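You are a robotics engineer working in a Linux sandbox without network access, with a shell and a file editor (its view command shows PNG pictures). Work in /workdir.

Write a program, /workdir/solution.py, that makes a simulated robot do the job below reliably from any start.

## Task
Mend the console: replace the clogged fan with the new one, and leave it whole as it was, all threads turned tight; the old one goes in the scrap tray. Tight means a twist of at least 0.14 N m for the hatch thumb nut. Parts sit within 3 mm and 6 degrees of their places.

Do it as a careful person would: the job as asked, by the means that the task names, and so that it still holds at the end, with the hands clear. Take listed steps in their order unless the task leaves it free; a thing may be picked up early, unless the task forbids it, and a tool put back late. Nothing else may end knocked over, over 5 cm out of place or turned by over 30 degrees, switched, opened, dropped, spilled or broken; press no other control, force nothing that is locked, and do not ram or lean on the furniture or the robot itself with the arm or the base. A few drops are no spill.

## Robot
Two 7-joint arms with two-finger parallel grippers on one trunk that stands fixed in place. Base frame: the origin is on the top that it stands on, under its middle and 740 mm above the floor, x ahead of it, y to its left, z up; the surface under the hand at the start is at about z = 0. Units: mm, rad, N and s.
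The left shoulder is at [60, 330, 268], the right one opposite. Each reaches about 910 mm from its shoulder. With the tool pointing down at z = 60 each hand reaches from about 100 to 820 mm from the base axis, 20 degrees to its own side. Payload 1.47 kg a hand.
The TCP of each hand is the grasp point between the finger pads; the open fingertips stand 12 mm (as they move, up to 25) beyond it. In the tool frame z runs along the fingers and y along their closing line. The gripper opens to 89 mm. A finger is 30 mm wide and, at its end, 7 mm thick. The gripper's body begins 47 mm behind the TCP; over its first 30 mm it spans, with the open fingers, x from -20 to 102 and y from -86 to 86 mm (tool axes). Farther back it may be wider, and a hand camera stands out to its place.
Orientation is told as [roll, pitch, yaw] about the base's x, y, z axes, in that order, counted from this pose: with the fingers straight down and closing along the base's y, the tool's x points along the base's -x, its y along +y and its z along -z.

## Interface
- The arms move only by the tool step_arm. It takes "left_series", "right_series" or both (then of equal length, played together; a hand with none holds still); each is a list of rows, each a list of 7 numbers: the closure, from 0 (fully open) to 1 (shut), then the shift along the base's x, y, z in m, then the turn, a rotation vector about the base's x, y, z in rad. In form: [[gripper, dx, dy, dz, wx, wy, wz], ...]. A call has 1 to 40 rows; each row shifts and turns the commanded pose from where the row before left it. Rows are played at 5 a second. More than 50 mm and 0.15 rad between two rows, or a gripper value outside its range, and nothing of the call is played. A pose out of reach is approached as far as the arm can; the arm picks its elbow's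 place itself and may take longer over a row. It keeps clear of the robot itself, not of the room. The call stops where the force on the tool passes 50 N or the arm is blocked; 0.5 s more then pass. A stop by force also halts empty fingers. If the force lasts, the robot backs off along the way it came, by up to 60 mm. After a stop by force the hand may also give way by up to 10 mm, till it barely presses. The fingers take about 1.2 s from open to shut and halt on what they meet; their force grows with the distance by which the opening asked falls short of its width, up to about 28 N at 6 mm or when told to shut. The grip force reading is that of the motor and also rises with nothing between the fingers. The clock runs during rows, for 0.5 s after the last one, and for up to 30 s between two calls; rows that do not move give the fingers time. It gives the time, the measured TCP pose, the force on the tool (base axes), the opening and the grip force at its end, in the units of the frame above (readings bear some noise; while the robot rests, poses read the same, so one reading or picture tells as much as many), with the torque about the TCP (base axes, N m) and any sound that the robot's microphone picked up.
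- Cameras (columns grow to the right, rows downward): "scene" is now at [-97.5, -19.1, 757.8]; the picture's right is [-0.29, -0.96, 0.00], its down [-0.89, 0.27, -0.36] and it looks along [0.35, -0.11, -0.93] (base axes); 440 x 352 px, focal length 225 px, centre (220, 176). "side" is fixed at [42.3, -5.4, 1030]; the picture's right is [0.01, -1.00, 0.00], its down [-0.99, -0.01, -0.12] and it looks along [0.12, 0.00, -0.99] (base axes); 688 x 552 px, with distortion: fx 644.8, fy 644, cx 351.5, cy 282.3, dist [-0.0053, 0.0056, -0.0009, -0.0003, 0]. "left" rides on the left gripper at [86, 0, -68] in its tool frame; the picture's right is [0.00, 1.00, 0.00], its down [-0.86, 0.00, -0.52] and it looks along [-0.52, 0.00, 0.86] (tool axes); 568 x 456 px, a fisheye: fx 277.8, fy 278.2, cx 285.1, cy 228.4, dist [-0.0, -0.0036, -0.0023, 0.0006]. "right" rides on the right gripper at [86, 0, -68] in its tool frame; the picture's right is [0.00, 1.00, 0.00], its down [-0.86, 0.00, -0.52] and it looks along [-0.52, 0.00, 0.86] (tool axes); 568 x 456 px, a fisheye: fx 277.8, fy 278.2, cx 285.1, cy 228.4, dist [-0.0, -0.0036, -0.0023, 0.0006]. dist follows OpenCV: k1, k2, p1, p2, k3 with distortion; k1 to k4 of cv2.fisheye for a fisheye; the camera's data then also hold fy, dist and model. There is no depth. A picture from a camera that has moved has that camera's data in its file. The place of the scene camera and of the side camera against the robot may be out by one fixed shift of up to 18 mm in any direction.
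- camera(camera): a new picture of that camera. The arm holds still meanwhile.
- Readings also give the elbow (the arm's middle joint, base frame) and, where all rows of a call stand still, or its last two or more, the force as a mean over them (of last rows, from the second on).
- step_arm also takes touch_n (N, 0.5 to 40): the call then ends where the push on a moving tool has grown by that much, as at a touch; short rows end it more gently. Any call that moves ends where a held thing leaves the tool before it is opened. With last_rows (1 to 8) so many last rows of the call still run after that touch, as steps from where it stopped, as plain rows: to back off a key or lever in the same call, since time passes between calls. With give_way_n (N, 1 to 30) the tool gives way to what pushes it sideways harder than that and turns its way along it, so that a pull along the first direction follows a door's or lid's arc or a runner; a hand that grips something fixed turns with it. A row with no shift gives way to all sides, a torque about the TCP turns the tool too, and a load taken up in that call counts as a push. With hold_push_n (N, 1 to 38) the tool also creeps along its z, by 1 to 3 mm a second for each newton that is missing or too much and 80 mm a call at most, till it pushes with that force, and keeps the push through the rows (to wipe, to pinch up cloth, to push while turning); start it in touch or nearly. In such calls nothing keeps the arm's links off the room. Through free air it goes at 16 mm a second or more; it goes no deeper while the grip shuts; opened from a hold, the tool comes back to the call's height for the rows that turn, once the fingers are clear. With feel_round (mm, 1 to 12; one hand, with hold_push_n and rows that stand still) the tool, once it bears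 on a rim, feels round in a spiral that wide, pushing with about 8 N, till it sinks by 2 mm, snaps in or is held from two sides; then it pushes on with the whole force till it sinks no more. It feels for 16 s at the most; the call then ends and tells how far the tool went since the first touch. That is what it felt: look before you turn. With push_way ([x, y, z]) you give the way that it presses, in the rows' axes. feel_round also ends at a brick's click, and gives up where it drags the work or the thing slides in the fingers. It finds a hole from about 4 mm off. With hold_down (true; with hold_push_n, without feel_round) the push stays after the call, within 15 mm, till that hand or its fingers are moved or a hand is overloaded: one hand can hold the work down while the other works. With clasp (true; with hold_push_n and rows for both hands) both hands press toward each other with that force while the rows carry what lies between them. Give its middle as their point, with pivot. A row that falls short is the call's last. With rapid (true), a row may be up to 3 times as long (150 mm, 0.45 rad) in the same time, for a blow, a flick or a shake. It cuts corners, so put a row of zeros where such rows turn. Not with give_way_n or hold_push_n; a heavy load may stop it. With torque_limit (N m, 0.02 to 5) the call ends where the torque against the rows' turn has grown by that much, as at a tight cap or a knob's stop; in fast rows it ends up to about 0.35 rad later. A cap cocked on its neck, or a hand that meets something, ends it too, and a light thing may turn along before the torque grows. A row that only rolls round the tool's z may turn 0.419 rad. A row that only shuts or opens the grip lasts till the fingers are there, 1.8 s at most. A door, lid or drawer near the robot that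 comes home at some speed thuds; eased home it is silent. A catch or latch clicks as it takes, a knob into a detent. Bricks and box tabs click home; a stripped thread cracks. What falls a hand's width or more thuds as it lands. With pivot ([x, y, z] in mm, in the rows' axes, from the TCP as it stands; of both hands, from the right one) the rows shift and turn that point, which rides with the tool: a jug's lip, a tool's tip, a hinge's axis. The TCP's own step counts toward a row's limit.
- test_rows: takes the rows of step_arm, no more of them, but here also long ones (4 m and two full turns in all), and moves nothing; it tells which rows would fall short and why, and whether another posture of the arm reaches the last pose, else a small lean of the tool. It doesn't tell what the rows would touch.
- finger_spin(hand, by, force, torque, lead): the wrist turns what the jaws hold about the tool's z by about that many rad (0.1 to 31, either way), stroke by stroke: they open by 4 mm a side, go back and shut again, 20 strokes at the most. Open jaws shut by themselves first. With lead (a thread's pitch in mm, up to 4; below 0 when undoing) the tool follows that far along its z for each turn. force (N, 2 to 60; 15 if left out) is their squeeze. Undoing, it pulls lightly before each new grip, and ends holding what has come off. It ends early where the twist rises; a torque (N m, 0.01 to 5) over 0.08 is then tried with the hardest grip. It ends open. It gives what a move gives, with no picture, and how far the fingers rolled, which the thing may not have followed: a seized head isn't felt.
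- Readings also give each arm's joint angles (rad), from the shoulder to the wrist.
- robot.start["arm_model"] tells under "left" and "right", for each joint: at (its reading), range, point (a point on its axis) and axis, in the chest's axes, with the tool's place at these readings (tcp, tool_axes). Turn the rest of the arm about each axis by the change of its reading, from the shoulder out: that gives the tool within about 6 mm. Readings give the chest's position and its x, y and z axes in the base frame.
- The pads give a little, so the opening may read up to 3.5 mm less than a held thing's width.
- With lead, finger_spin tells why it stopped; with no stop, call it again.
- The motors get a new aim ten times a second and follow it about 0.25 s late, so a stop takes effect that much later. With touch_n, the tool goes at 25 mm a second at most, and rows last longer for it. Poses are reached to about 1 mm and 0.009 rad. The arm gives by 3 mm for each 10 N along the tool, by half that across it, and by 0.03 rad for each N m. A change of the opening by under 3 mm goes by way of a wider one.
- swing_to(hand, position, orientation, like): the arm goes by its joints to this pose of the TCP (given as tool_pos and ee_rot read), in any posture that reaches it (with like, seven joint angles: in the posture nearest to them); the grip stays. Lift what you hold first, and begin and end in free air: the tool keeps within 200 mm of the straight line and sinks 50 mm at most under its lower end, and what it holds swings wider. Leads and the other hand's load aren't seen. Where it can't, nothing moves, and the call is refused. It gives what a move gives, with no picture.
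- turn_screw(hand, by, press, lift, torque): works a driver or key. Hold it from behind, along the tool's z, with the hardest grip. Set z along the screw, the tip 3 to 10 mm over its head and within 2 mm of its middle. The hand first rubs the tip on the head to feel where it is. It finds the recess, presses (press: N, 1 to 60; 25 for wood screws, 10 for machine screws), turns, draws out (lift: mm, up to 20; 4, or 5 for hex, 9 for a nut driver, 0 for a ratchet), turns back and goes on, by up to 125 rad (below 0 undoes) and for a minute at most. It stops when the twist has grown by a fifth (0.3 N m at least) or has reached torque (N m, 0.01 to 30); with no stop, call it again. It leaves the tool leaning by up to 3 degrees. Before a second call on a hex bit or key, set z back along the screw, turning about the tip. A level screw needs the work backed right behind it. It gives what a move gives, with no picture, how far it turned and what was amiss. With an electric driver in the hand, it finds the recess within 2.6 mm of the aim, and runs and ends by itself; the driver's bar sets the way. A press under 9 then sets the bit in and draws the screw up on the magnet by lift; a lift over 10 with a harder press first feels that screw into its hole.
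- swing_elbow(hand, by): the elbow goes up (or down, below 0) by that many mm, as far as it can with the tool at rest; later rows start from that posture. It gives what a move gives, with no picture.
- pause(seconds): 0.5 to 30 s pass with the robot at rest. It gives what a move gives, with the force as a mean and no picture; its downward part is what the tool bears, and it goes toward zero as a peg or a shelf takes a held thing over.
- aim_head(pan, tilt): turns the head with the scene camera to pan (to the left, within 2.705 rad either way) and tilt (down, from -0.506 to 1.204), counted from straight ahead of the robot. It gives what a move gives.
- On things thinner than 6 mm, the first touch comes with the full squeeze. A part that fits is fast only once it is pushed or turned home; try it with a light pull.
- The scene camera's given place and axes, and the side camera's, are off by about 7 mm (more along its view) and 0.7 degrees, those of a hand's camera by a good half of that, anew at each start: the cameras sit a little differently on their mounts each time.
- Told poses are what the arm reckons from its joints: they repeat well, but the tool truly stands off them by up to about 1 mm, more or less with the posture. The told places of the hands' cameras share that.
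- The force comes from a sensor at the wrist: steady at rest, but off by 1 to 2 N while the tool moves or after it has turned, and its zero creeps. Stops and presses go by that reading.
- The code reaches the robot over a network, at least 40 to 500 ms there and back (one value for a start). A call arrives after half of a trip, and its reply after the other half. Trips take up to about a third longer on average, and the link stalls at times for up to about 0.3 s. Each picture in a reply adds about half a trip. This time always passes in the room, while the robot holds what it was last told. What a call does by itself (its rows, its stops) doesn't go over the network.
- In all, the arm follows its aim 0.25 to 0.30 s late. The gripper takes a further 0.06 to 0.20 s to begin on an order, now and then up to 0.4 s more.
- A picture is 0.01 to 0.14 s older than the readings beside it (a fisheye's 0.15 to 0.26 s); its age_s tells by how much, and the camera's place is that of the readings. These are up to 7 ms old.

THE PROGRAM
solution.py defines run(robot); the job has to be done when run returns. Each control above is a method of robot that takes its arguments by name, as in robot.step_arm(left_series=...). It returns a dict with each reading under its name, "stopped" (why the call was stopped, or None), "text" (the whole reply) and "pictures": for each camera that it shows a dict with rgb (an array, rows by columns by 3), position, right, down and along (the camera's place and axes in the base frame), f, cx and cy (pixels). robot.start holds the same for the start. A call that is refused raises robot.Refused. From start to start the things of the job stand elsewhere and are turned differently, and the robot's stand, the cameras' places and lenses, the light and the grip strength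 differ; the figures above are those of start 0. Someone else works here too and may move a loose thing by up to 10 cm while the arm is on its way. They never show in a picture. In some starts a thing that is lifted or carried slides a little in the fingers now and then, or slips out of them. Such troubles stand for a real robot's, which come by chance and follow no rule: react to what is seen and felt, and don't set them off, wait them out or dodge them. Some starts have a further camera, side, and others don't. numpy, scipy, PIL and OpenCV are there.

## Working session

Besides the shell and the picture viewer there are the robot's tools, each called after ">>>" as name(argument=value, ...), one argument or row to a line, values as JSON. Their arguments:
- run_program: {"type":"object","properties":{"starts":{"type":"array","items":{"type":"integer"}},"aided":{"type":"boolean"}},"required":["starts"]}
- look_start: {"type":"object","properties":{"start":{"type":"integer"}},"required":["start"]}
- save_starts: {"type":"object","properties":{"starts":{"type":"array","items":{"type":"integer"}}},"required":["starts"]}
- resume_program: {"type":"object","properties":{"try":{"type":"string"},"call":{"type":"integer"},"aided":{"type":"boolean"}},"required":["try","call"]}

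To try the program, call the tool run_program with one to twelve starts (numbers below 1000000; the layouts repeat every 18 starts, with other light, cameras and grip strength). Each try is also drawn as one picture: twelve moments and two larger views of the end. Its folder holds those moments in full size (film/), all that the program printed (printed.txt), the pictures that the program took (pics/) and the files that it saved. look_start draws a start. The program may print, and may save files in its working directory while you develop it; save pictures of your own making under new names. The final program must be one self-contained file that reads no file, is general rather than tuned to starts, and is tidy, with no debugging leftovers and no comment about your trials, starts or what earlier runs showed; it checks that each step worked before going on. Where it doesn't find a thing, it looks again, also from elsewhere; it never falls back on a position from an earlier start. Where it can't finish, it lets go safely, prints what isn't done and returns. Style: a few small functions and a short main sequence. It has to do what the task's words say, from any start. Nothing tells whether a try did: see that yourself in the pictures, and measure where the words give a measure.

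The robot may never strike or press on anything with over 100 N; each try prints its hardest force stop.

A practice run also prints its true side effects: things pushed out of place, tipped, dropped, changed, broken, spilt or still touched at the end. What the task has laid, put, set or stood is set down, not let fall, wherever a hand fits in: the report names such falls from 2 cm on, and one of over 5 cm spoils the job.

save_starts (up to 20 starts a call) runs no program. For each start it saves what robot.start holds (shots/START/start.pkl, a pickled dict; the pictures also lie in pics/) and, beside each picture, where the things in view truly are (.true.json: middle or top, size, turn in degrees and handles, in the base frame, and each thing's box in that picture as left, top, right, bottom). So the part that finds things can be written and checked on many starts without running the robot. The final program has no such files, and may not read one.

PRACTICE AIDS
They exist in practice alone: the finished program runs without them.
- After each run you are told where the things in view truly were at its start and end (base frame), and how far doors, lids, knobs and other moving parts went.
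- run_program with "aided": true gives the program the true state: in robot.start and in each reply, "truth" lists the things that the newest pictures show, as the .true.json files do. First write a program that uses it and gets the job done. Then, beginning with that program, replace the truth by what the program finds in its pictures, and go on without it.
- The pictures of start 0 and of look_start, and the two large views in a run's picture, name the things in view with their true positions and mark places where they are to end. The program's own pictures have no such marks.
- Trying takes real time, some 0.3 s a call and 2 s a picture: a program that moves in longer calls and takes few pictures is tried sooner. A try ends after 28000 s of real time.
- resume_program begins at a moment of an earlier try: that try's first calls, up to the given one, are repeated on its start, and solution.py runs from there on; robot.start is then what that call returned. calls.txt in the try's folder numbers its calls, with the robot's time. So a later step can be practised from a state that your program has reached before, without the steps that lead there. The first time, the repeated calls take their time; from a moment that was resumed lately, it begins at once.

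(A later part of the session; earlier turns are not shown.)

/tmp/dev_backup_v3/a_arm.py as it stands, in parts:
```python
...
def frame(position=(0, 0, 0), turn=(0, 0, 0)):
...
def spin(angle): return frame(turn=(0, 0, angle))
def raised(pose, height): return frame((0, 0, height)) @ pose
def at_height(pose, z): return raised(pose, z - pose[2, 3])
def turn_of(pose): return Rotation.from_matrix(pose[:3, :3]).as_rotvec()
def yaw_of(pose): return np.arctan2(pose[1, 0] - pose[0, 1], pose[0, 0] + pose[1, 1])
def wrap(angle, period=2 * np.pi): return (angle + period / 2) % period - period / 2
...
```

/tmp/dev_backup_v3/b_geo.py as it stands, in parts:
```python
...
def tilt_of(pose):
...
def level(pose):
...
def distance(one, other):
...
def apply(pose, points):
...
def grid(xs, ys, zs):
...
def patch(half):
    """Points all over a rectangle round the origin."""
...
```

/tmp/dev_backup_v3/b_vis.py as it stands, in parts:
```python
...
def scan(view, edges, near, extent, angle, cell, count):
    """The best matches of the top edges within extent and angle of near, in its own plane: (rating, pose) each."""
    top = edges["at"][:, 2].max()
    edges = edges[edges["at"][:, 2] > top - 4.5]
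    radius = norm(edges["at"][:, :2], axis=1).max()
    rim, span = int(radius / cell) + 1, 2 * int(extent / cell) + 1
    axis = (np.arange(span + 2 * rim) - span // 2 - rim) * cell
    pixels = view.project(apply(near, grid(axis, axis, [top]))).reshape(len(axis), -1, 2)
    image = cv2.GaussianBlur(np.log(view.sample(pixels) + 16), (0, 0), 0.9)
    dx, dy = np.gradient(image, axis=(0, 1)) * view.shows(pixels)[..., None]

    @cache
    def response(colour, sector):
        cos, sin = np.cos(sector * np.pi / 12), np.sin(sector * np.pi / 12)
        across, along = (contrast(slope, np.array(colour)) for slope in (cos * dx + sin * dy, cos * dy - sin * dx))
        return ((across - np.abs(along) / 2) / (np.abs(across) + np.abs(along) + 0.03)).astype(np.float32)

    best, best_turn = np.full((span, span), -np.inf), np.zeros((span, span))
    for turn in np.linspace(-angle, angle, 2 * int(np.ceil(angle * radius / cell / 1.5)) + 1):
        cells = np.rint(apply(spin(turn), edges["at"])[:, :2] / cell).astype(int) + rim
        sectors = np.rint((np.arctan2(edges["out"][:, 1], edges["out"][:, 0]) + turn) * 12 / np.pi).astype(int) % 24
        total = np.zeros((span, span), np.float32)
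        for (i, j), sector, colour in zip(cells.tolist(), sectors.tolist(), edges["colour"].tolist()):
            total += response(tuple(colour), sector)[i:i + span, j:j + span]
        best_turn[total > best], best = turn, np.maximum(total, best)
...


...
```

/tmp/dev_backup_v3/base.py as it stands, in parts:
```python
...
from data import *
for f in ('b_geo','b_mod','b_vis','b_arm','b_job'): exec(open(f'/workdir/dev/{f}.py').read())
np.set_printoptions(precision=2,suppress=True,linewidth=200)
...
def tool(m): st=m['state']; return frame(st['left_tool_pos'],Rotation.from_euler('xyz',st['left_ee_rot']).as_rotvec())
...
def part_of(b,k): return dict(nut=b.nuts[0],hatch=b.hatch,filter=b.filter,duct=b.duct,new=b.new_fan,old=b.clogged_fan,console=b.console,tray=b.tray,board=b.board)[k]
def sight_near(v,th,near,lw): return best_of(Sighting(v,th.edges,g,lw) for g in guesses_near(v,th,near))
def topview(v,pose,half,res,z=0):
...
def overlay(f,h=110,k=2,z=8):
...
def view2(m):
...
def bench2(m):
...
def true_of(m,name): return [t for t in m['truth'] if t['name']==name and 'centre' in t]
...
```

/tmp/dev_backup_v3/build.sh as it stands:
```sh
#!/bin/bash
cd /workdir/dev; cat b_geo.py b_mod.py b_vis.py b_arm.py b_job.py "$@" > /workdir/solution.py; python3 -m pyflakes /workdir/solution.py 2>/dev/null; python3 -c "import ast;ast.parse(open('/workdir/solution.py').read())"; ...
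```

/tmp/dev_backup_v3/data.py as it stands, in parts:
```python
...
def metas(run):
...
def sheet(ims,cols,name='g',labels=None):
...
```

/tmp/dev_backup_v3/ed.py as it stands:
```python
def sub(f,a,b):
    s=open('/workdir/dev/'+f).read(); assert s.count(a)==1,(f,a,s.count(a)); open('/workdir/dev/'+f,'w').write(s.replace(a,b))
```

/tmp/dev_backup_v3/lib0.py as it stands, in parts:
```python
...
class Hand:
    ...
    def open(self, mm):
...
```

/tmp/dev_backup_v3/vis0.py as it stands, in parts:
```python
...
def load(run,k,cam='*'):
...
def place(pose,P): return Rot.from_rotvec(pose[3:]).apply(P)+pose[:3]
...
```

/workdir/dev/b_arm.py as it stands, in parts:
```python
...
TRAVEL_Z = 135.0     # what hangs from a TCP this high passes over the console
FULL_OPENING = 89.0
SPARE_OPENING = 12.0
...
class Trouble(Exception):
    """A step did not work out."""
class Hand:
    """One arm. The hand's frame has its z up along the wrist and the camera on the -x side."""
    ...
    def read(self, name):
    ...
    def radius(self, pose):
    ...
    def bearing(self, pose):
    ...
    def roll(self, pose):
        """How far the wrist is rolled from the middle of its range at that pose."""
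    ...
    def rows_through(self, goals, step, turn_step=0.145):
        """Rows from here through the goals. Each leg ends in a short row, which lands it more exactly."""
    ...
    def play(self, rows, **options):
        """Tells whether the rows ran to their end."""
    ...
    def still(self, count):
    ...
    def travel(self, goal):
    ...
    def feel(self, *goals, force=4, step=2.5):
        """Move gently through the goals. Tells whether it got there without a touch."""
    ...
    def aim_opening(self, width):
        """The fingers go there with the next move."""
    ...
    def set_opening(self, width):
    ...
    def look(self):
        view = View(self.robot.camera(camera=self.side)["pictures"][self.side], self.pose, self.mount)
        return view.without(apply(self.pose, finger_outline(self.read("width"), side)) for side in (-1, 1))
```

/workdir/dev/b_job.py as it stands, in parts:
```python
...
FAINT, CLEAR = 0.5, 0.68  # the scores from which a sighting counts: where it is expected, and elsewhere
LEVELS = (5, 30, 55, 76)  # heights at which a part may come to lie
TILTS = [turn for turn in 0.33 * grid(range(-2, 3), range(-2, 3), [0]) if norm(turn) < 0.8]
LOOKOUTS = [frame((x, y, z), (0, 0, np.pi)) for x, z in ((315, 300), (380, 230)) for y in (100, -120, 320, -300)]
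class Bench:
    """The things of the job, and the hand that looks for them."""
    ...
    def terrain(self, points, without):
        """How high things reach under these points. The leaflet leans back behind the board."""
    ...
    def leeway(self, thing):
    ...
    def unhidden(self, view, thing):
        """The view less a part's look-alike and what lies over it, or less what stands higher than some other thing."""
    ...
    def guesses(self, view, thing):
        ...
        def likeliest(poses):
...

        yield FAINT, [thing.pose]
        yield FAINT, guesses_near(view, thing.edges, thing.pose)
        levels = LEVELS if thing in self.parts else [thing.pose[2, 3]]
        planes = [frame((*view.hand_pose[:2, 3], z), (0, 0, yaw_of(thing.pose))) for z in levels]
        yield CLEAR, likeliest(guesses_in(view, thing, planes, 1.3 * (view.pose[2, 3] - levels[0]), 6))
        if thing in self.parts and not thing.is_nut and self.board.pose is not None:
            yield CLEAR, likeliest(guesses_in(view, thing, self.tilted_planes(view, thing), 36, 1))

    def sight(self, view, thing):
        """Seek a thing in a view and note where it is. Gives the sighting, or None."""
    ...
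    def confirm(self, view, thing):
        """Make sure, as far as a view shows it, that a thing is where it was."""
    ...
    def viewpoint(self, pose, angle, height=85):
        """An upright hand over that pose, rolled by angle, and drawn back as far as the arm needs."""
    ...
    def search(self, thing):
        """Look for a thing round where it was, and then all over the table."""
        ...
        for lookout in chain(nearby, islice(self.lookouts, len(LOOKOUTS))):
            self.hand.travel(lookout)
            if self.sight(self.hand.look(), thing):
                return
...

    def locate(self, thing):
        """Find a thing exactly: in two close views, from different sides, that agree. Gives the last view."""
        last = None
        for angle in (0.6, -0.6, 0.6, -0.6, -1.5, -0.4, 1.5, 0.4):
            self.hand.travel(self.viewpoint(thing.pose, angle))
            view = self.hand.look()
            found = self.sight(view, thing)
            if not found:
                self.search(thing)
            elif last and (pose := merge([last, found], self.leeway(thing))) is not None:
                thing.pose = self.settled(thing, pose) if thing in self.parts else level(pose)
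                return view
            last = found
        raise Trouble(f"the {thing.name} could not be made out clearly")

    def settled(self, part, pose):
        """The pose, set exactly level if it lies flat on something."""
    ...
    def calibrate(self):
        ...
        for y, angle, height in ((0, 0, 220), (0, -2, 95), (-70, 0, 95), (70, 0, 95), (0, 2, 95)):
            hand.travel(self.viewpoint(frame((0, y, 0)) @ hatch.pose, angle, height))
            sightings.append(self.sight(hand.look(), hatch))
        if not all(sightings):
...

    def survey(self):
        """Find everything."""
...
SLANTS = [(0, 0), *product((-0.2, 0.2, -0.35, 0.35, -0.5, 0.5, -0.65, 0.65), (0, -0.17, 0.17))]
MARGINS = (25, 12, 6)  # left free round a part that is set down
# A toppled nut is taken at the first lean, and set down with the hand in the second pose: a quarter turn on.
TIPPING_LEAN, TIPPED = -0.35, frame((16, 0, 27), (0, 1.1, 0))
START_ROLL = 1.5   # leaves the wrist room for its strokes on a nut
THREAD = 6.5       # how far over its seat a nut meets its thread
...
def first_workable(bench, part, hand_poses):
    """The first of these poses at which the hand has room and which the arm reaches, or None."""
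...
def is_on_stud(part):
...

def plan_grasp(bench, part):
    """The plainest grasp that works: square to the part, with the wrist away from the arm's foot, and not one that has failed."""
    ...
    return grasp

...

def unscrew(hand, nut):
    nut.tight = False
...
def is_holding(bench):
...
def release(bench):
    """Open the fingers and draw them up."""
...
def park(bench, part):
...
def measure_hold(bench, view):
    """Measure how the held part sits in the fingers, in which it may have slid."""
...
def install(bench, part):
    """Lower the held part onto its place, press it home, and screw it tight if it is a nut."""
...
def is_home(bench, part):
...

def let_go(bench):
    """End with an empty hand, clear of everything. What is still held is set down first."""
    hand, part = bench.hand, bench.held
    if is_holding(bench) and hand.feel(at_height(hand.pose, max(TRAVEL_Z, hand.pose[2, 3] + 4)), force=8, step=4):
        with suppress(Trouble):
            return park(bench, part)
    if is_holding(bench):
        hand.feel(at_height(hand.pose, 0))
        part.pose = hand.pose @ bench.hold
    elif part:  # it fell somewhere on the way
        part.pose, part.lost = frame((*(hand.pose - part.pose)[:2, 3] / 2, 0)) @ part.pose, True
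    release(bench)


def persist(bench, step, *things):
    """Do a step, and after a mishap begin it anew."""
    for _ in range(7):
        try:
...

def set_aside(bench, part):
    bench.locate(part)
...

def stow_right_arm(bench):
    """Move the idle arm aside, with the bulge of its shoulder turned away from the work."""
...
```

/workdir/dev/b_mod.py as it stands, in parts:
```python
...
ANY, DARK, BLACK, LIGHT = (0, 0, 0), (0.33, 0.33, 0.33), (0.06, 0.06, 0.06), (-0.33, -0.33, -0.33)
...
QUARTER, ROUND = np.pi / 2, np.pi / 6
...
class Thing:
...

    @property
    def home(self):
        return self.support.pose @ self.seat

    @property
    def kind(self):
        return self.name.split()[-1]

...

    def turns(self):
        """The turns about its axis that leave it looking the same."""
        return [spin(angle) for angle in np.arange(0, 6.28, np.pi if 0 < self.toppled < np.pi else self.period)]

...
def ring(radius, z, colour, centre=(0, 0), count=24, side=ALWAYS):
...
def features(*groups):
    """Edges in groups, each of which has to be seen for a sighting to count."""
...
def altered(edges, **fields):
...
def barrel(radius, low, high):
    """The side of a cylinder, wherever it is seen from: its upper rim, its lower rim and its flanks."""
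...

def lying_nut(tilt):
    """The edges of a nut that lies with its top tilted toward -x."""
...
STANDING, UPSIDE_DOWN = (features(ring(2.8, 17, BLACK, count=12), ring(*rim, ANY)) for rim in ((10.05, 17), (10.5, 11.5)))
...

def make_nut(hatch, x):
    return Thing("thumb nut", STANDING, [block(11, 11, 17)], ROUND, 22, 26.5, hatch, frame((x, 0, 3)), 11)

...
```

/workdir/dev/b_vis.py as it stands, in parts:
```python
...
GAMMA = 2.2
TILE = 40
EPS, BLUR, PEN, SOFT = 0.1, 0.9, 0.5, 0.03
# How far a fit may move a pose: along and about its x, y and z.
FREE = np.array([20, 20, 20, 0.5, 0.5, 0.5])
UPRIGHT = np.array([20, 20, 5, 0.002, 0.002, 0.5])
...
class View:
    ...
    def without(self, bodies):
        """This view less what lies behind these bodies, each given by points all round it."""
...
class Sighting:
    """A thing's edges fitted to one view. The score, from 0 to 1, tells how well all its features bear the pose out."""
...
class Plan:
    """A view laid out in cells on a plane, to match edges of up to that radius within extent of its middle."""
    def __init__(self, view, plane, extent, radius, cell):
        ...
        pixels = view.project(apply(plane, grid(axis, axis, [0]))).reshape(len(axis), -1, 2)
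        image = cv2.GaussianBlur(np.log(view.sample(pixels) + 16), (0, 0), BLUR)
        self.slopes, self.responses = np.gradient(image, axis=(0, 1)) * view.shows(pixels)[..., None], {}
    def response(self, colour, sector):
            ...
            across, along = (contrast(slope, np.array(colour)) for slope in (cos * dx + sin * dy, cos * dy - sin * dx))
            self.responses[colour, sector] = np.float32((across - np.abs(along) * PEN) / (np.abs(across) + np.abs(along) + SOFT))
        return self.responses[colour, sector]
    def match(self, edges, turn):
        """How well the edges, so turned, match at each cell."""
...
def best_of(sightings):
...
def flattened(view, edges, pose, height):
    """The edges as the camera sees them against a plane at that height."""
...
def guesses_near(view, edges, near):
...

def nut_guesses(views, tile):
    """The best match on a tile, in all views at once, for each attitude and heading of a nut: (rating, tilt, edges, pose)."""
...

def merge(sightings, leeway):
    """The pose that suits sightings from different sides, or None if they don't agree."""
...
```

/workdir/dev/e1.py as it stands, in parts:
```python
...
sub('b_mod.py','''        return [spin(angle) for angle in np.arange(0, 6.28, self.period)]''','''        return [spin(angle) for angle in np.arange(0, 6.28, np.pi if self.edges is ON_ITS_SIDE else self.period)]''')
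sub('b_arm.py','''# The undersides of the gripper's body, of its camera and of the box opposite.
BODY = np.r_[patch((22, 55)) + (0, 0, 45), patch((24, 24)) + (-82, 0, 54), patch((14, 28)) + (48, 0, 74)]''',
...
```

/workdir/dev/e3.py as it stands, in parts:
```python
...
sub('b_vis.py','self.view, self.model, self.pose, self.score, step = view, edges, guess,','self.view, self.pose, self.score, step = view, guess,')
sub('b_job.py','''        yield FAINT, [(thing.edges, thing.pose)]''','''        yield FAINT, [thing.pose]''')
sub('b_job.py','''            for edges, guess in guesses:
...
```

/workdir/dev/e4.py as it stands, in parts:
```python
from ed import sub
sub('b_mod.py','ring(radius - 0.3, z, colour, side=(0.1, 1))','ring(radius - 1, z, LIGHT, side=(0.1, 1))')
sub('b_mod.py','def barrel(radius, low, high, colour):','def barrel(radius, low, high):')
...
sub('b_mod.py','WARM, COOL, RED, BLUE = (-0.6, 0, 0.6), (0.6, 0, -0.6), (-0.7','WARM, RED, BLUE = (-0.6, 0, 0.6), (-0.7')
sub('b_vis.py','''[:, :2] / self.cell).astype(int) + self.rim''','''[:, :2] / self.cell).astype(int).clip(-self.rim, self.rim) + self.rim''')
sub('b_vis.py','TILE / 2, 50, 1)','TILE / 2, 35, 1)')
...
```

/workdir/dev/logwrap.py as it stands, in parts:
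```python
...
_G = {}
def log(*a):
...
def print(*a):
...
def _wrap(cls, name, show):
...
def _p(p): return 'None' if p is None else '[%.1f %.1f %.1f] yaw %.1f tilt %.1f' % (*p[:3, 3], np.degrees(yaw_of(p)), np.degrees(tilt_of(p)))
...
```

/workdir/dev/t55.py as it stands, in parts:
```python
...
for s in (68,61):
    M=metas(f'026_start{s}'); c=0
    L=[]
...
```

```bash
cd /workdir/dev; cat > e5.py <<'EOF'
from ed import sub
s=open('b_mod.py').read()
a=s.index('def lying_nut('); b=s.index('def make_nut(')
s=s[:a]+'''def lying_nut(tilt, height):
    """The edges of a nut that lies with its top tilted toward -x and the middle of its head at that height."""
    _, foot, collar = barrel(5.7, -0.5, 5)
    foot["face"] = 0.8 * foot["face"] - (0, 0, 0.6)  # the head hides it from above
    holes = [altered(ring(2.8, z, DARK, count=8, side=(0.4, 1)), face=(0, 0, way)) for z, way in ((17, 1), (0, -1))]
    top, turn = altered(ring(10, 17, ANY, side=(0.7, 1)), face=(0, 0, 1)), frame(turn=(0, -tilt, 0))
    edges = features(*barrel(10.4, 5.8, 17), np.r_[foot, collar], np.concatenate(holes), top)
    altered(edges, **{name: apply(turn, edges[name]) for name in ("along", "out", "face")})
    return altered(edges, at=apply(turn, edges["at"] - (0, 0, 11.5)) + (4, 0, height))


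def round_nut(radius, height):
    """The edges of a nut that stands on either end: its hole, and the rim of its head at that height."""
    return features(ring(2.8, 17, BLACK, count=12), ring(radius, height, ANY))


def nut_attitudes():
    """The ways a nut can rest, as (tilt, edges, heading): upright, upside down, leaning on its collar, or on its side."""
    lying = [(tilt, lying_nut(tilt, height)) for tilt, height in ((0.82, 13), (QUARTER, 11))]
    upright = [(0, round_nut(10.05, 17), 0), (np.pi, round_nut(10.5, 11.5), 0)]
    return upright + [(*attitude, heading) for attitude in lying for heading in np.arange(24) * np.pi / 12]


'''+s[b:]
open('b_mod.py','w').write(s)
sub('b_mod.py','Thing("thumb nut", STANDING,','Thing("thumb nut", round_nut(10.05, 17),')
sub('b_mod.py','''    def turns(self):
        """The turns about its axis that leave it looking the same."""
        return [spin(angle) for angle in np.arange(0, 6.28, np.pi if 0 < self.toppled < np.pi else self.period)]''','''    @property
    def is_lying(self):
        return 0 < self.toppled < np.pi

    def turns(self):
        """The turns about the vertical that leave it the same to the fingers."""
        return [spin(angle) for angle in np.arange(0, 6.28, np.pi if self.is_lying else self.period)]''')
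s=open('b_vis.py').read()
a=s.index('def nut_guesses('); b=s.index('def merge(')
s=s[:a]+'''def nut_matches(views, tile):
    """For each attitude of a nut, its best match on a tile in all views at once: (rating, tilt, pose)."""
    plans = [Plan(view, raised(tile, 15), TILE / 2, 35, 1) for view in views]
    for tilt, edges, heading in nut_attitudes():
        flats = (flattened(view, edges, tile @ spin(heading), 15) for view in views)
        matches = [plan.match(flat[flat["feature"] == number], heading)
                   for plan, flat in zip(plans, flats) for number in set(flat["feature"])]
        ratings = gmean(np.maximum(matches, 0) + 0.1)
        yield ratings.max(), tilt, raised(plans[0].pose(np.unravel_index(ratings.argmax(), ratings.shape), heading), -15)


'''+s[b:]
open('b_vis.py','w').write(s)
sub('b_vis.py','TILE = 40\nEPS, BLUR, PEN, SOFT = 0.1, 0.9, 0.5, 0.03\n','TILE = 40  # a nut looks much the same all over a square this wide\n')
sub('b_vis.py','(0, 0), BLUR)','(0, 0), 0.9)')
sub('b_vis.py','np.abs(along) * PEN) / (np.abs(across) + np.abs(along) + SOFT))','np.abs(along) / 2) / (np.abs(across) + np.abs(along) + 0.03))')

sub('b_job.py','''LEVELS = (5, 30, 55, 76)''','''# The ratings from which a lost nut is worth a grasp, from which the search ends, and from which its attitude is sure.
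PERHAPS, LIKELY, SURE = 0.28, 0.4, 0.6
LEVELS = (5, 30, 55, 76)''')
sub('b_job.py','''        yield FAINT, guesses_near(view, thing.edges, thing.pose)
''','''        yield FAINT, guesses_near(view, thing.edges, thing.pose)
        if thing.is_nut:  # too small to be told from other things in one view
            return
''')
sub('b_job.py','if thing in self.parts and not thing.is_nut and self.board.pose','if thing in self.parts and self.board.pose')
sub('b_job.py','''        last = None
        for angle in (0.6, -0.6, 0.6, -0.6, -1.5, -0.4, 1.5, 0.4):
            self.hand.travel(self.viewpoint(thing.pose, angle))
            view = self.hand.look()
            found = self.sight(view, thing)
            if not found:
                self.search(thing)
            elif last and (pose := merge([last, found], self.leeway(thing))) is not None:
                thing.pose = self.settled(thing, pose) if thing in self.parts else level(pose)
                return view
            last = found
        raise Trouble(f"the {thing.name} could not be made out clearly")
''','''        last, thing.lost = None, True
        for angle in (0.6, -0.6, 0.6, -0.6, -1.5, -0.4, 1.5, 0.4):
            view = self.hand.look_from(self.viewpoint(thing.pose, angle))
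            found = self.sight(view, thing)
            if found and last and (pose := merge([last, found], self.leeway(thing))) is not None:
                thing.pose, thing.lost = self.settled(thing, pose) if thing in self.parts else level(pose), False
                return view
            if not found and not thing.is_nut:
                self.search(thing)
            last = found
        raise Trouble(f"the {thing.name} could not be made out clearly")

    def nut_candidates(self, nut, spot):
        """How a nut may rest round a spot, by two views of it: (rating, tilt, pose) each. Failed grasps count against a place."""
        twins = [other.hull for other in self.nuts if other is not nut]
        over = at_height(spot, min(self.terrain(spot[None, :3, 3], nut)[0], 80))
        views = [self.hand.look_from(self.viewpoint(over, angle)).without(twins) for angle in (0.6, -0.6)]
        for middle in apply(spot, TILE * grid(range(-2, 3), range(-2, 3), [0])):
            levels, counts = np.unique(self.terrain(middle + patch((TILE / 2, TILE / 2)), nut).round(), return_counts=True)
            for rating, tilt, pose in chain(*(nut_matches(views, frame((*middle[:2], z))) for z in levels[counts > 8])):
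                if rating > PERHAPS and abs(np.median(self.terrain(apply(pose, patch((8, 8))), nut)) - pose[2, 3]) < 4:
                    yield rating * 0.8 ** sum(norm((pose - failed)[:2, 3]) < 15 for failed in self.failed_grasps), tilt, pose

    def find_nut(self, nut):
        """Seek a lost nut round where it was, and then all round the console. Tells whether it surely stands upright."""
        self.hand.aim_opening(FULL_OPENING)
        sweep = apply(self.console.pose, grid((-110, 0, 110), range(-360, 241, 120), [0]))
        best = (0, 0, nut.pose)
        for spot in sorted([nut.pose[:3, 3], *sweep], key=lambda spot: norm(spot - nut.pose[:3, 3])):
            best = max([best, *self.nut_candidates(nut, frame(spot))], key=lambda match: match[0])
            if best[0] > LIKELY:
                break
        rating, nut.toppled, nut.pose = best
        if not rating:
            raise Trouble("the thumb nut is nowhere to be seen")
        return rating > SURE and not nut.toppled
''')
sub('b_job.py','''            self.hand.travel(lookout)
            if self.sight(self.hand.look(), thing):''','''            if self.sight(self.hand.look_from(lookout), thing):''')
sub('b_job.py','''            hand.travel(self.viewpoint(frame((0, y, 0)) @ hatch.pose, angle, height))
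            sightings.append(self.sight(hand.look(), hatch))''','''            sightings.append(self.sight(hand.look_from(self.viewpoint(frame((0, y, 0)) @ hatch.pose, angle, height)), hatch))''')
sub('b_arm.py','''for side in (-1, 1))
''','''for side in (-1, 1))

    def look_from(self, pose):
        self.travel(pose)
        return self.look()
''')
sub('b_job.py','''# A toppled nut is taken at the first lean, and set down with the hand in the second pose: a quarter turn on.
TIPPING_LEAN, TIPPED = -0.35, frame((16, 0, 27), (0, 1.1, 0))
''','''TIPPING = (-0.35, 1.1)  # the leans between which a toppled nut is tipped
''')
s=open('b_job.py').read()
a=s.index('def plan_grasp('); b=s.index('def unscrew(')
s=s[:a]+'''def stance(part, lean, extra=0):
    """The pose of a leaning hand on a part, with the fingertips just clear of the ground or that much higher."""
    return frame((0, 0, 8 + extra + 15 * abs(np.sin(lean))), (0, lean, 0)) @ frame((0, 0, part.grip_height - 8))


def plan_grasp(bench, part):
    """The plainest grasp that works: square to the part, with the wrist away from the arm's foot, and not one that has failed."""
    hand, choices = bench.hand, []
    best_lean = TIPPING[0] if part.toppled else 0
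    best_roll = 0 if part.toppled or not part.is_nut else -START_ROLL if is_on_stud(part) else START_ROLL
    for turn, (lean, skew), extra in product(part.turns(), SLANTS, (0, 4)):
        grasp = part.pose @ turn @ spin(skew) @ stance(part, lean, extra)
        slant = 4 * abs(lean - best_lean) + 6 * abs(skew) + extra / 4 + tilt_of(grasp)
        twist = 0.2 * abs(hand.roll(grasp) - best_roll) + abs(yaw_of(turn)) * part.is_lying
        cramp = max(0, 200 - hand.radius(grasp @ frame((0, 0, 200)))) / 15
        failures = sum(distance(grasp, failed) < 10 and norm(turn_of(inv(grasp) @ failed)) < 0.1 for failed in bench.failed_grasps)
        choices.append((slant + twist + cramp + 3 * failures, grasp))
    grasp = first_workable(bench, part, (grasp for _, grasp in sorted(choices, key=lambda choice: choice[0])))
    if grasp is None:
        raise Trouble(f"the {part.name} lies where the fingers can't take it")
    return grasp


def grip(bench, part):
    """Close the fingers on a part that has just been found. Gives its pose in the hand's frame."""
    hand = bench.hand
    hand.aim_opening(part.width + SPARE_OPENING)
    grasp = plan_grasp(bench, part)
    hold = inv(grasp) @ part.pose
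    bench.failed_grasps.append(grasp)  # until it has worked
    hand.travel(raised(grasp, 60))
    if not part.lost:
        bench.confirm(hand.look(), part)
    grasp = part.pose @ inv(hold)
    hand.play(hand.rows_through([raised(grasp, 30)], 20))
    hand.feel(grasp, force=5, step=4)
    if hand.pose[2, 3] > grasp[2, 3] + 2:
        raise Trouble(f"the fingers did not get down to the {part.name}")
    hand.set_opening(0)
    if abs(hand.read("width") - part.width) > (8 if part.lost else 3.5):
        raise Trouble(f"the fingers did not close on the {part.name}")
    hold[[0, 2], 3] = apply(inv(hand.pose), part.pose[:3, 3])[[0, 2]]
    return hold


def take(bench, part):
    """Grip a part, undo it if it is on its stud, and lift it. A toppled nut will be tipped as it is set down."""
    hand, hold = bench.hand, grip(bench, part)
    if is_on_stud(part):
        unscrew(hand, part)
    if part.toppled:
        hold = inv(stance(part, min(part.toppled - np.arcsin(hand.pose[2, 0]), TIPPING[1])))
    bench.held, bench.hold = part, hold
    if not hand.feel(raised(hand.pose, 28), force=8, step=4):
        raise Trouble(f"the {part.name} did not come up")
    bench.failed_grasps.pop()


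'''+s[b:]
open('b_job.py','w').write(s)
EOF
python3 e5.py; grep -n "hold\[\[0, 2\]" -B6 -A3 /tmp/dev_backup_v3/b_job.py; ./lg.sh 026_start54 "STEP set_aside thumb" 0 32 170 | head -60
```

```text
209-    hand.set_opening(0)
210-    if abs(hand.read("width") - part.width) > 3.5:
211-        raise Trouble(f"the fingers did not close on the {part.name}")
212-    if part.is_nut and norm((part.pose - part.home)[:2, 3]) < 4:
213-        unscrew(hand, part)
214-    else:
215:        hold[[0, 2], 3] = apply(inv(hand.pose), part.pose[:3, 3])[[0, 2]]
216-    bench.held, bench.hold = part, hold
217-    if not hand.feel(raised(hand.pose, 28), force=8, step=4):
218-        raise Trouble(f"the {part.name} did not come up")
=== STEP set_aside thumb nut t 65.5
#25 l 12r c0.00 d=[126.9,-108.7,26.7]  p=[235.4,-30.3,162.5] r=[-0.002,-0.005,2.625] F=[-0.1,-0.1,-0.1] w=88.9
   > sight thumb nut 0.83 [235.8 -29.5 76.3] yaw 89.8 tilt 0.0
#27 l 12r c0.00 d=[0.4,0.8,-1.2]  p=[235.7,-29.4,161.9] r=[0.005,0.0,1.426] F=[-0.3,0.1,-0.1] w=88.9
   > sight thumb nut 0.72 [236.0 -33.1 81.3] yaw 89.8 tilt 0.0
   > locate thumb nut [236.2 -29.9 77.0] yaw 89.9 tilt 0.0 TRUE [237.0, -30.0, 85.0] yaw -90.0 tilt 0 ERR 0.9
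   > plan_grasp [236.2 -29.9 103.5] yaw 29.9 tilt 0.0 roll -1.50
#30 l 10r c0.62 d=[0.5,-0.5,1.6]  p=[236.9,-30.0,163.0] r=[-0.002,0.001,0.522] F=[-0.2,0.2,-0.3] w=34.3
   > confirm thumb nut 0.85 moved [ 0.2 -0.2] TRUE [237.0, -30.0, 85.0] yaw -90.0 tilt 0 ERR 0.9
#32 l 3r c0.62 d=[-0.5,-0.1,-29.5]  p=[236.1,-30.2,133.0] r=[0.0,0.001,0.522] F=[-0.2,-0.2,0.0] w=34.3
#33 l 9r c0.62 d=[0.3,0.1,-29.5] {'touch_n': 5} p=[235.5,-30.0,104.1] r=[-0.002,0.001,0.522] F=[-0.1,0.0,-0.1] w=34.3
#34 l 1r c1.00 d=[0.0,0.0,0.0]  p=[235.6,-30.1,104.3] r=[-0.002,0.001,0.522] F=[-0.1,0.2,0.3] w=22.0
#35 l finger_spin {'by': -31, 'lead': -1} p=[235.9,-30.5,106.4] r=[0.007,0.005,-1.581] F=[0.3,-0.1,-0.1] w=32.9 | fingers rolled: -16.755 / strokes: 6
#36 l finger_spin {'by': -31, 'lead': -1} p=[236.1,-30.0,108.6] r=[-0.005,0.009,-1.583] F=[-0.1,-0.2,0.1] w=32.9 | fingers rolled: -15.708 / strokes: 6
#37 l finger_spin {'by': -31, 'lead': -1} p=[235.7,-30.1,114.2] r=[-0.007,0.007,-1.585] F=[-0.1,-0.1,-0.4] w=22.0 | fingers rolled: -6.283 / strokes: 3 / stopped: it has 
#38 l 8r c1.00 d=[0.0,0.0,28.0] {'touch_n': 8} p=[235.6,-30.0,142.8] r=[-0.007,0.007,-1.585] F=[-0.2,-0.3,-0.3] w=22.0
#40 l 34r c1.00 d=[4.7,-50.4,-22.3]  p=[241.9,-79.8,119.4] r=[0.0,0.002,0.524] F=[-0.1,0.0,-0.3] w=22.0
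#41 l 11r c1.00 d=[-1.6,-0.6,-26.9] {'touch_n': 4} p=[241.3,-80.7,101.8] r=[-0.002,0.002,0.524] F=[0.1,-0.1,0.0] w=22.0 | stopped in row 9: touch
#42 l 1r c0.62 d=[0.0,0.0,0.0]  p=[241.2,-80.7,101.7] r=[-0.002,0.002,0.524] F=[0.0,0.2,-0.2] w=33.6
#43 l 5r c0.62 d=[0.0,0.0,33.3]  p=[241.1,-81.0,135.3] r=[0.002,0.0,0.524] F=[0.0,0.0,0.0] w=33.6
=== STEP set_aside thumb nut t 266.6
#44 l 20r c0.62 d=[-4.8,201.1,26.7]  p=[235.6,121.2,162.6] r=[0.0,0.002,2.869] F=[0.1,0.0,-0.2] w=33.6
#45 l swing_elbow {'by': 200} p=[235.5,121.0,162.5] r=[-0.002,0.002,2.869] F=[-0.1,0.1,-0.2] w=33.9
   > sight thumb nut 0.75 [241.2 119.2 83.8] yaw 90.0 tilt 0.0
#47 l 12r c0.62 d=[5.7,-1.8,6.3]  p=[241.2,119.3,169.3] r=[0.0,-0.002,1.686] F=[-0.1,0.4,0.1] w=33.6
   > sight thumb nut 0.87 [237.5 116.3 83.6] yaw 99.0 tilt 0.0
   > locate thumb nut [236.8 120.4 77.0] yaw 88.0 tilt 0.0 TRUE [237.0, 120.0, 85.0] yaw -90.0 tilt 0 ERR 0.7
   > plan_grasp [236.8 120.4 103.5] yaw 58.0 tilt 0.0 roll -1.26
#50 l 8r c0.62 d=[-4.4,1.1,-5.8]  p=[237.1,120.5,163.7] r=[0.0,0.0,1.009] F=[0.2,0.2,-0.2] w=33.6
   > confirm thumb nut 0.82 moved [-0.2 -0.1] TRUE [237.0, 120.0, 85.0] yaw -90.0 tilt 0 ERR 0.7
#52 l 3r c0.62 d=[-0.5,-0.2,-30.2]  p=[237.1,119.8,133.7] r=[0.0,0.0,1.009] F=[0.1,0.0,-0.2] w=33.6
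#53 l 9r c0.62 d=[-0.5,0.5,-30.2] {'touch_n': 5} p=[235.8,120.3,103.0] r=[0.0,0.0,1.009] F=[-0.2,0.3,0.5] w=33.6
#54 l 1r c1.00 d=[0.0,0.0,0.0]  p=[236.2,120.0,103.0] r=[-0.002,0.0,1.009] F=[2.3,-1.2,0.3] w=22.0
```

```bash
cd /workdir/dev; cat > e6.py <<'EOF'
from ed import sub
s=open('b_job.py').read()
a=s.index('def let_go('); b=s.index('def persist(')
s=s[:a]+'''def let_go(bench):
    """End with an empty hand, clear of everything. What is still held is set down first."""
    hand, part = bench.hand, bench.held
    if part:
        part.lost = True
    if is_holding(bench) and hand.feel(at_height(hand.pose, max(TRAVEL_Z, hand.pose[2, 3] + 4)), force=8, step=4):
        with suppress(Trouble):
            return park(bench, part)
    if is_holding(bench):
        hand.feel(at_height(hand.pose, 0))
        part.pose = level(hand.pose @ bench.hold)
    elif part:  # it fell somewhere on the way
        part.pose = frame((*(hand.pose - part.pose)[:2, 3] / 2, 0)) @ part.pose
    release(bench)


'''+s[b:]
a=s.index('def set_aside('); b=s.index('def stow_right_arm(')
s=s[:a]+'''def find(bench, part):
    """Locate a part. A lost nut is first stood upright on the console's dark top, where it is easy to see."""
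    for _ in range(7):
        if not (part.is_nut and part.lost) or bench.find_nut(part):
            return bench.locate(part)
        take(bench, part)
        park(bench, part)
    raise Trouble("the thumb nut will not stand upright")


def set_aside(bench, part):
    find(bench, part)
    take(bench, part)
    park(bench, part)


def put_in_place(bench, part):
    was_lost = part.lost
    bench.locate(part.support)
    find(bench, part)
    if is_home(bench, part) and not was_lost:
        return
    take(bench, part)
    if tilt_of(bench.hold) > 0.02:  # taken at a slant: set it down where it can be taken squarely
        park(bench, part)
        bench.locate(part)
        take(bench, part)
    install(bench, part)
    bench.confirm(bench.locate(part), part.support)
    if not is_home(bench, part):
        raise Trouble(f"the {part.name} does not sit right")


'''+s[b:]
open('b_job.py','w').write(s)
sub('base.py',"for g in guesses_near(v,th,near))","for g in guesses_near(v,th.edges,near))")
EOF
python3 e6.py; ./build.sh; python3 undefined.py; cat t52.py; cat t49.py
```

```text
1077 /workdir/solution.py
unused {'cache', 'run'}
longest 137
from base import *
F=[]
for s in (2,4,10,36,37,39,52,53,7,13,50,51):
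    for m in metas(f'023_start{s}'):
        if 'poses' not in m or m['held'] is not None: continue
        b=bench2(m); v=None
        for t in true_of(m,'hatch thumb nut'):
            c=np.array(t['centre']); T=tool(m)
            if norm(c[:2]-T[:2,3])<15 and T[2,3]-c[2]>45:
                n=min(b.nuts,key=lambda n:norm(n.pose[:2,3]-c[:2]) if n.pose is not None else 0)
                if n.pose is None: continue
                n.pose=frame((*c[:2],77 if c[2]>83.5 else 74)); vv=b.unhidden(view2(m),n)
                f=best_of([Sighting(vv,n.edges,n.pose,UPRIGHT),sight_near(vv,n,n.pose,UPRIGHT)]); F.append((f.score,s,m['n'],f))
F.sort(key=lambda x:x[0]); print(len(F),np.percentile([f[0] for f in F],[0,2,5,25,50]))
sheet([overlay(f[3],36,4) for f in F[:18]],6,labels=['%.2f %d %d'%f[:3] for f in F[:18]])
from base import *
import base
def old_outline(opening, side):
    tip = 30 - 55 * np.sqrt(1 - ((opening / 2 - 9) / 55) ** 2)
    section = [(0, tip), (7, tip), (12, tip + 8), (13, 30), (26, 42), (38, 52), (0, 52)]
    return np.array([(x, side * (opening / 2 + y), z) for y, z in section for x in np.linspace(-16, 16, 7)])
new_outline=finger_outline; bo=best_of; L=[]
def spy(s): f=bo(s); L.append(f); return f
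base.best_of=spy; ims=[]; lab=[]
for s in (2,4,10,36,37,39,52,53):
    out=[]
    for m in metas(f'023_start{s}'):
        if 'poses' not in m or m['held'] is None or m['held']<5: continue
        r=[]
        for o in (old_outline,new_outline):
            base.finger_outline=o; b=bench2(m)
            try: measure_hold(b,view2(m))
            except Trouble as e: pass
            r.append('%.2f'%L[-1].score)
        out.append('/'.join(r)+str((inv(tool(m))@L[-1].pose)[:3,3].round(1))); ims.append(overlay(L[-1],50,3)); lab.append(f'{s} {r}')
    print(s,out)
sheet(ims,6,labels=lab)
```

```bash
cd /workdir/dev; cat > t64.py <<'EOF'
import sys,os,pickle
which=sys.argv[1]
src=open('/workdir/dev/base.py').read()
if which=='old': src=src.replace("open(f'/workdir/dev/{f}.py')","open(f'/tmp/dev_backup_v3/{f}.py')")
exec(src)
rng=np.random.default_rng(0); R=[]
for s in (54,55,57,59,60,63,65,66,67,69,61,68):
    M=metas(f'026_start{s}')[:150]
    for i,m in enumerate(M[:-1]):
        if 'poses' not in m or m['held'] is not None or m['poses'][2] is None: continue
        b=bench2(m); T=tool(m); nxt=M[i+1]
        if s in (61,68) and m['n']>315 or s==67 and m['n']>306: continue
        name=m['tag'].split(' ',1)[-1]
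        c=[t for t in (b.tray,b.console,*b.parts) if t.pose is not None and (t.name==name or t in (b.tray,b.console)) and norm((t.pose-T)[:2,3])<3]
        if not c or (not c[-1].is_nut and i%3): continue
        th=c[-1]; k=([b.board,b.tray,b.console]+b.parts).index(th); ref=np.array(nxt['poses'][k])
        if not th.is_nut: th.pose=th.pose@frame((*rng.uniform(-7,7,2),0),(0,0,rng.uniform(-.06,.06)))
        v=b.unhidden(view2(m),th)
        G=guesses_near(v,th if which=='old' else th.edges,th.pose)+([th.pose] if th.is_nut else [])
        f=best_of(Sighting(v,th.edges,g,b.leeway(th)) for g in G)
        R.append((th.name+(' home' if th.is_nut and norm((th.pose-th.home)[:2,3])<4 else ''),s,m['n'],f.score,distance(f.pose,ref)))
pickle.dump(R,open(f'/tmp/reg_{which}.pkl','wb'))
EOF
export OMP_NUM_THREADS=1 OPENBLAS_NUM_THREADS=1; python3 t64.py old & python3 t64.py new; wait
python3 - <<'EOF'
import pickle,numpy as np
A,B=(pickle.load(open(f'/tmp/reg_{w}.pkl','rb')) for w in ('old','new'))
for n in sorted({a[0] for a in A}):
    a=np.array([x[3] for x in A if x[0]==n]); b=np.array([x[3] for x in B if x[0]==n])
    print(n,len(a),'old',np.percentile(a,[0,5,25,50]).round(2),'new',np.percentile(b,[0,5,25,50]).round(2),[(x[1],x[2],round(x[3],2),round(y[3],2)) for x,y in zip(A,B) if x[0]==n and y[3]<x[3]-0.12][:6])
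EOF
```

```text
air duct 34 old [0.26 0.55 0.95 0.96] new [0.2  0.59 0.95 0.96] [(54, 201, np.float64(0.32), np.float64(0.2))]
clogged fan 30 old [0.82 0.83 0.86 0.89] new [0.82 0.83 0.86 0.89] []
console 52 old [0.8  0.84 0.88 0.9 ] new [0.8  0.85 0.88 0.9 ] []
dust filter 32 old [0.51 0.98 0.98 0.98] new [0.51 0.98 0.98 0.98] []
hatch 30 old [0.83 0.89 0.9  0.94] new [0.83 0.89 0.9  0.94] []
new fan 13 old [0.45 0.6  0.76 0.81] new [0.69 0.71 0.76 0.81] []
scrap tray 12 old [0.22 0.25 0.31 0.95] new [0.25 0.26 0.31 0.95] []
thumb nut 83 old [0.15 0.52 0.89 0.95] new [0.1  0.45 0.89 0.93] [(69, 309, np.float64(0.49), np.float64(0.34)), (69, 335, np.float64(0.55), np.float64(0.34)), (69, 349, np.float64(0.58), np.float64(0.2))]
thumb nut home 107 old [0.65 0.73 0.83 0.88] new [0.65 0.74 0.83 0.87] []
```

```bash
cd /workdir/dev; cat > t65.py <<'EOF'
from base import *
B=pickle.load(open('/tmp/reg_new.pkl','rb')); ims=[];lab=[]
for n,s,k,sc,d in sorted([x for x in B if 'nut' in x[0]],key=lambda x:x[3])[:18]:
    m=[m for m in metas(f'026_start{s}') if m['n']==k][0]; b=bench2(m); T=tool(m); th=min(b.nuts,key=lambda t:norm((t.pose-T)[:2,3])); v=b.unhidden(view2(m),th)
    f=best_of(Sighting(v,th.edges,g,UPRIGHT) for g in guesses_near(v,th.edges,th.pose)+[th.pose]); ims.append(overlay(f,30,3.5)); lab.append(f'{s} #{k} {sc:.2f}')
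sheet(ims,6,labels=lab)
EOF
python3 t65.py
```

```text
(no output)
```

View /workdir/pics/g.png

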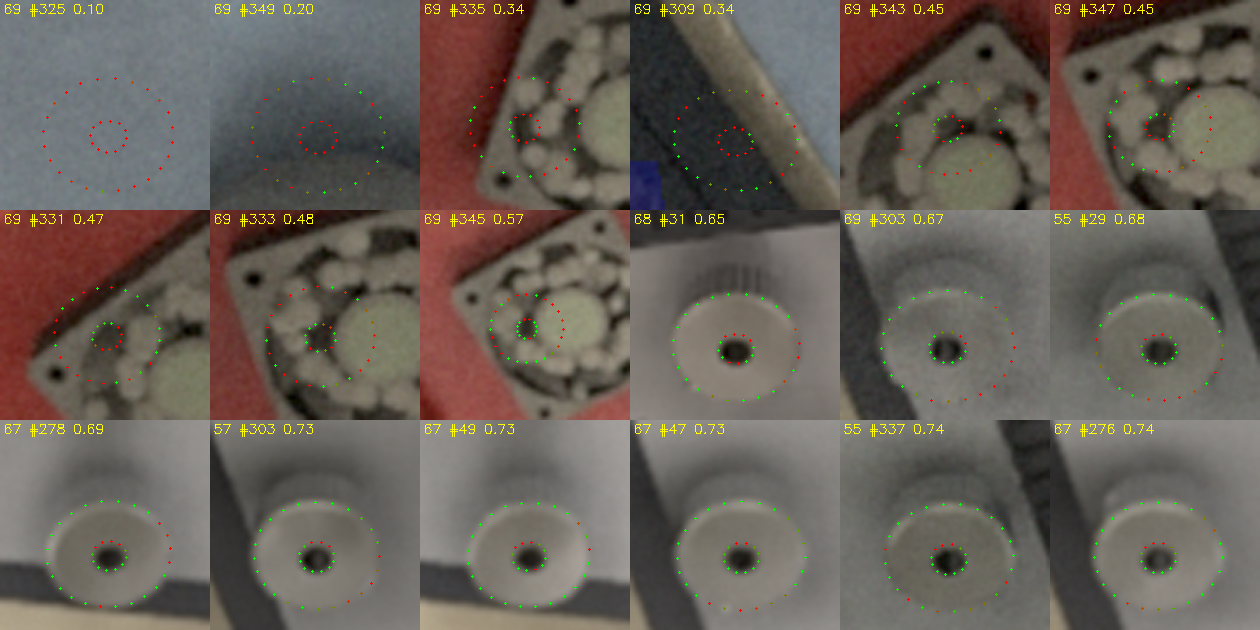

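```bash
cd /workdir/dev; cat > t66.py <<'EOF'
from base import *
import base
from multiprocessing import Pool
bo=best_of; L=[]
def spy(s): f=bo(s); L.append(f); return f
base.best_of=spy
def one(s):
    M=metas(f'026_start{s}')[:130]; out=[]; held=[]
    for i,m in enumerate(M[:-1]):
        if 'poses' not in m or m['poses'][2] is None or (s in (61,68,67,69) and m['n']>306): continue
        if m['held'] is not None:
            if m['held']>=5:
                b=bench2(m)
                try: measure_hold(b,view2(m))
                except Trouble: pass
                held.append('%.2f'%L[-1].score)
            continue
        n=M[i+1]
        if 'thumb nut' not in m['tag'] or n['held'] is not None or abs(wrap(yaw_of(tool(m))-yaw_of(tool(n)))-1.2)>.1: continue
        T=[t for t in true_of(n,'hatch thumb nut') if norm(np.array(t['centre'][:2])-tool(n)[:2,3])<12]
        if not T: continue
        c=T[0]['centre']; z=77 if c[2]>83.5 else 74
        R=sorted(nut_matches([view2(m),view2(n)],frame((c[0]+9,c[1]-12,z))),key=lambda x:-x[0])
        out.append(f'z{z} t{np.degrees(R[0][1]):.0f} {R[0][0]:.2f}/{R[1][0]:.2f}')
    return s,out,held
with Pool(2) as p:
    for r in p.imap(one,(54,55,57,59,60,63,65,66,67,69,61,68)): print(r[0],' | '.join(r[1]),'  held',*r[2])
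EOF
export OMP_NUM_THREADS=1 OPENBLAS_NUM_THREADS=1; python3 t66.py
```

```text
54 z77 t0 0.66/0.53 | z77 t0 0.59/0.47 | z74 t0 0.82/0.67 | z77 t0 0.60/0.51 | z74 t0 0.82/0.67 | z77 t0 0.65/0.53   held 0.91 0.97
55 z77 t0 0.62/0.56 | z77 t0 0.62/0.51 | z74 t0 0.83/0.66 | z74 t0 0.85/0.67 | z77 t0 0.65/0.52 | z74 t0 0.80/0.67 | z74 t0 0.83/0.64 | z77 t0 0.61/0.57   held 0.87 0.97
57 z77 t0 0.66/0.54 | z77 t0 0.58/0.50 | z74 t0 0.79/0.70 | z77 t0 0.62/0.53 | z74 t0 0.82/0.70 | z77 t0 0.68/0.57   held 0.89 0.97
59 z77 t0 0.76/0.55 | z77 t0 0.53/0.44 | z74 t0 0.83/0.67 | z77 t0 0.52/0.44 | z74 t0 0.83/0.68 | z77 t0 0.65/0.53   held 0.94 0.93
60 z77 t0 0.74/0.57 | z77 t0 0.66/0.52 | z74 t0 0.81/0.69 | z74 t0 0.82/0.67 | z77 t0 0.68/0.52 | z74 t0 0.82/0.70 | z77 t0 0.69/0.55   held 0.84 0.97
63 z77 t0 0.77/0.60 | z77 t0 0.59/0.50 | z74 t0 0.82/0.70 | z77 t0 0.57/0.45 | z74 t0 0.82/0.69 | z77 t0 0.70/0.58   held 0.92 0.96
65 z77 t0 0.74/0.60 | z77 t0 0.64/0.50 | z74 t0 0.81/0.69 | z77 t0 0.68/0.54 | z74 t0 0.81/0.70 | z77 t0 0.73/0.60   held 0.93 0.97
66 z77 t0 0.63/0.52 | z77 t0 0.56/0.48 | z74 t0 0.76/0.71 | z77 t0 0.64/0.49 | z74 t0 0.75/0.69 | z74 t0 0.80/0.65 | z77 t0 0.68/0.56   held 0.85 0.97
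67 z77 t0 0.64/0.56 | z77 t0 0.57/0.50 | z77 t0 0.64/0.53 | z74 t0 0.78/0.67 | z77 t0 0.56/0.48 | z74 t0 0.82/0.66   held 0.97 0.89
69 z77 t0 0.72/0.56 | z77 t0 0.57/0.49 | z77 t0 0.60/0.48 | z74 t0 0.80/0.67   held 0.92
61 z77 t0 0.74/0.63 | z77 t0 0.57/0.50 | z74 t0 0.84/0.72   held 0.89
68 z77 t0 0.67/0.53 | z77 t0 0.61/0.52 | z77 t0 0.65/0.51 | z74 t0 0.81/0.68 | z77 t0 0.63/0.53 | z74 t0 0.79/0.69   held 0.89
```

```bash
cd /workdir/dev; cat >> logwrap.py <<'EOF'
def _nuts_true(): return [(t['centre'], t.get('yaw'), t.get('tilt')) for t in _G.get('truth') or [] if t['name'] == 'hatch thumb nut' and 'centre' in t]
_cands = Bench.nut_candidates
def _cand(s, nut, spot):
    t = _time.process_time(); c = sorted(_cands(s, nut, spot), key=lambda m: -m[0])
    far = [m for m in c if distance(m[2], c[0][2]) > 18]
    log('   > candidates at', spot[:2, 3].round(), ' ; '.join('%.2f t%.0f %s' % (m[0], np.degrees(m[1]), _p(m[2])[:-9]) for m in c[:2] + far[:1]), '%.0fs' % (_time.process_time() - t))
    return c
Bench.nut_candidates = _cand
_wrap(Bench, 'find_nut', lambda a, r: f'{r} t{np.degrees(a[1].toppled):.0f} {_p(a[1].pose)[:-9]} TRUE {_nuts_true()}')
EOF
cat > exp5.py <<'EOF'


def _run(robot):
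    bench = Bench(Hand(robot, "left")); hand = bench.hand
    rng = np.random.default_rng(int(abs(hand.pose[0, 3]) * 10))
    stow_right_arm(bench); bench.survey()
    nut = bench.nuts[0]; W = bench.console.pose
    try:
        for where in ('top', 'hatch', 'any', 'hatch', 'top'):
            persist(bench, find, nut); take(bench, nut)
            xy = {'top': (rng.uniform(-30, 50), -120), 'hatch': (rng.choice([-35, 35]), rng.choice([-68, 0, 60])), 'any': (rng.uniform(60, 90), -215)}[where]
            p = frame((*apply(W, (*xy, 0))[:2], 135)); p = p @ spin(hand.bearing(p) + np.pi + rng.uniform(-1.5, 1.5)) @ frame(turn=(0, rng.uniform(0.6, 1.0), 0))
            hand.travel(p)
            if where == 'any': hand.travel(at_height(p, 70))
            log('=== DROP', where, p[:3, 3].round())
            hand.set_opening(60); hand.play(hand.still(6)); hand.travel(at_height(hand.pose, 150))
            let_go(bench)
        persist(bench, put_in_place, nut)
    except Trouble as t:
        print('GAVE UP', t)
    hand.travel(LOOKOUTS[0])
EOF
./build.sh logwrap.py exp5.py; python3 undefined.py
```

```text
1210 /workdir/solution.py
unused {'cache'}
longest 210
```

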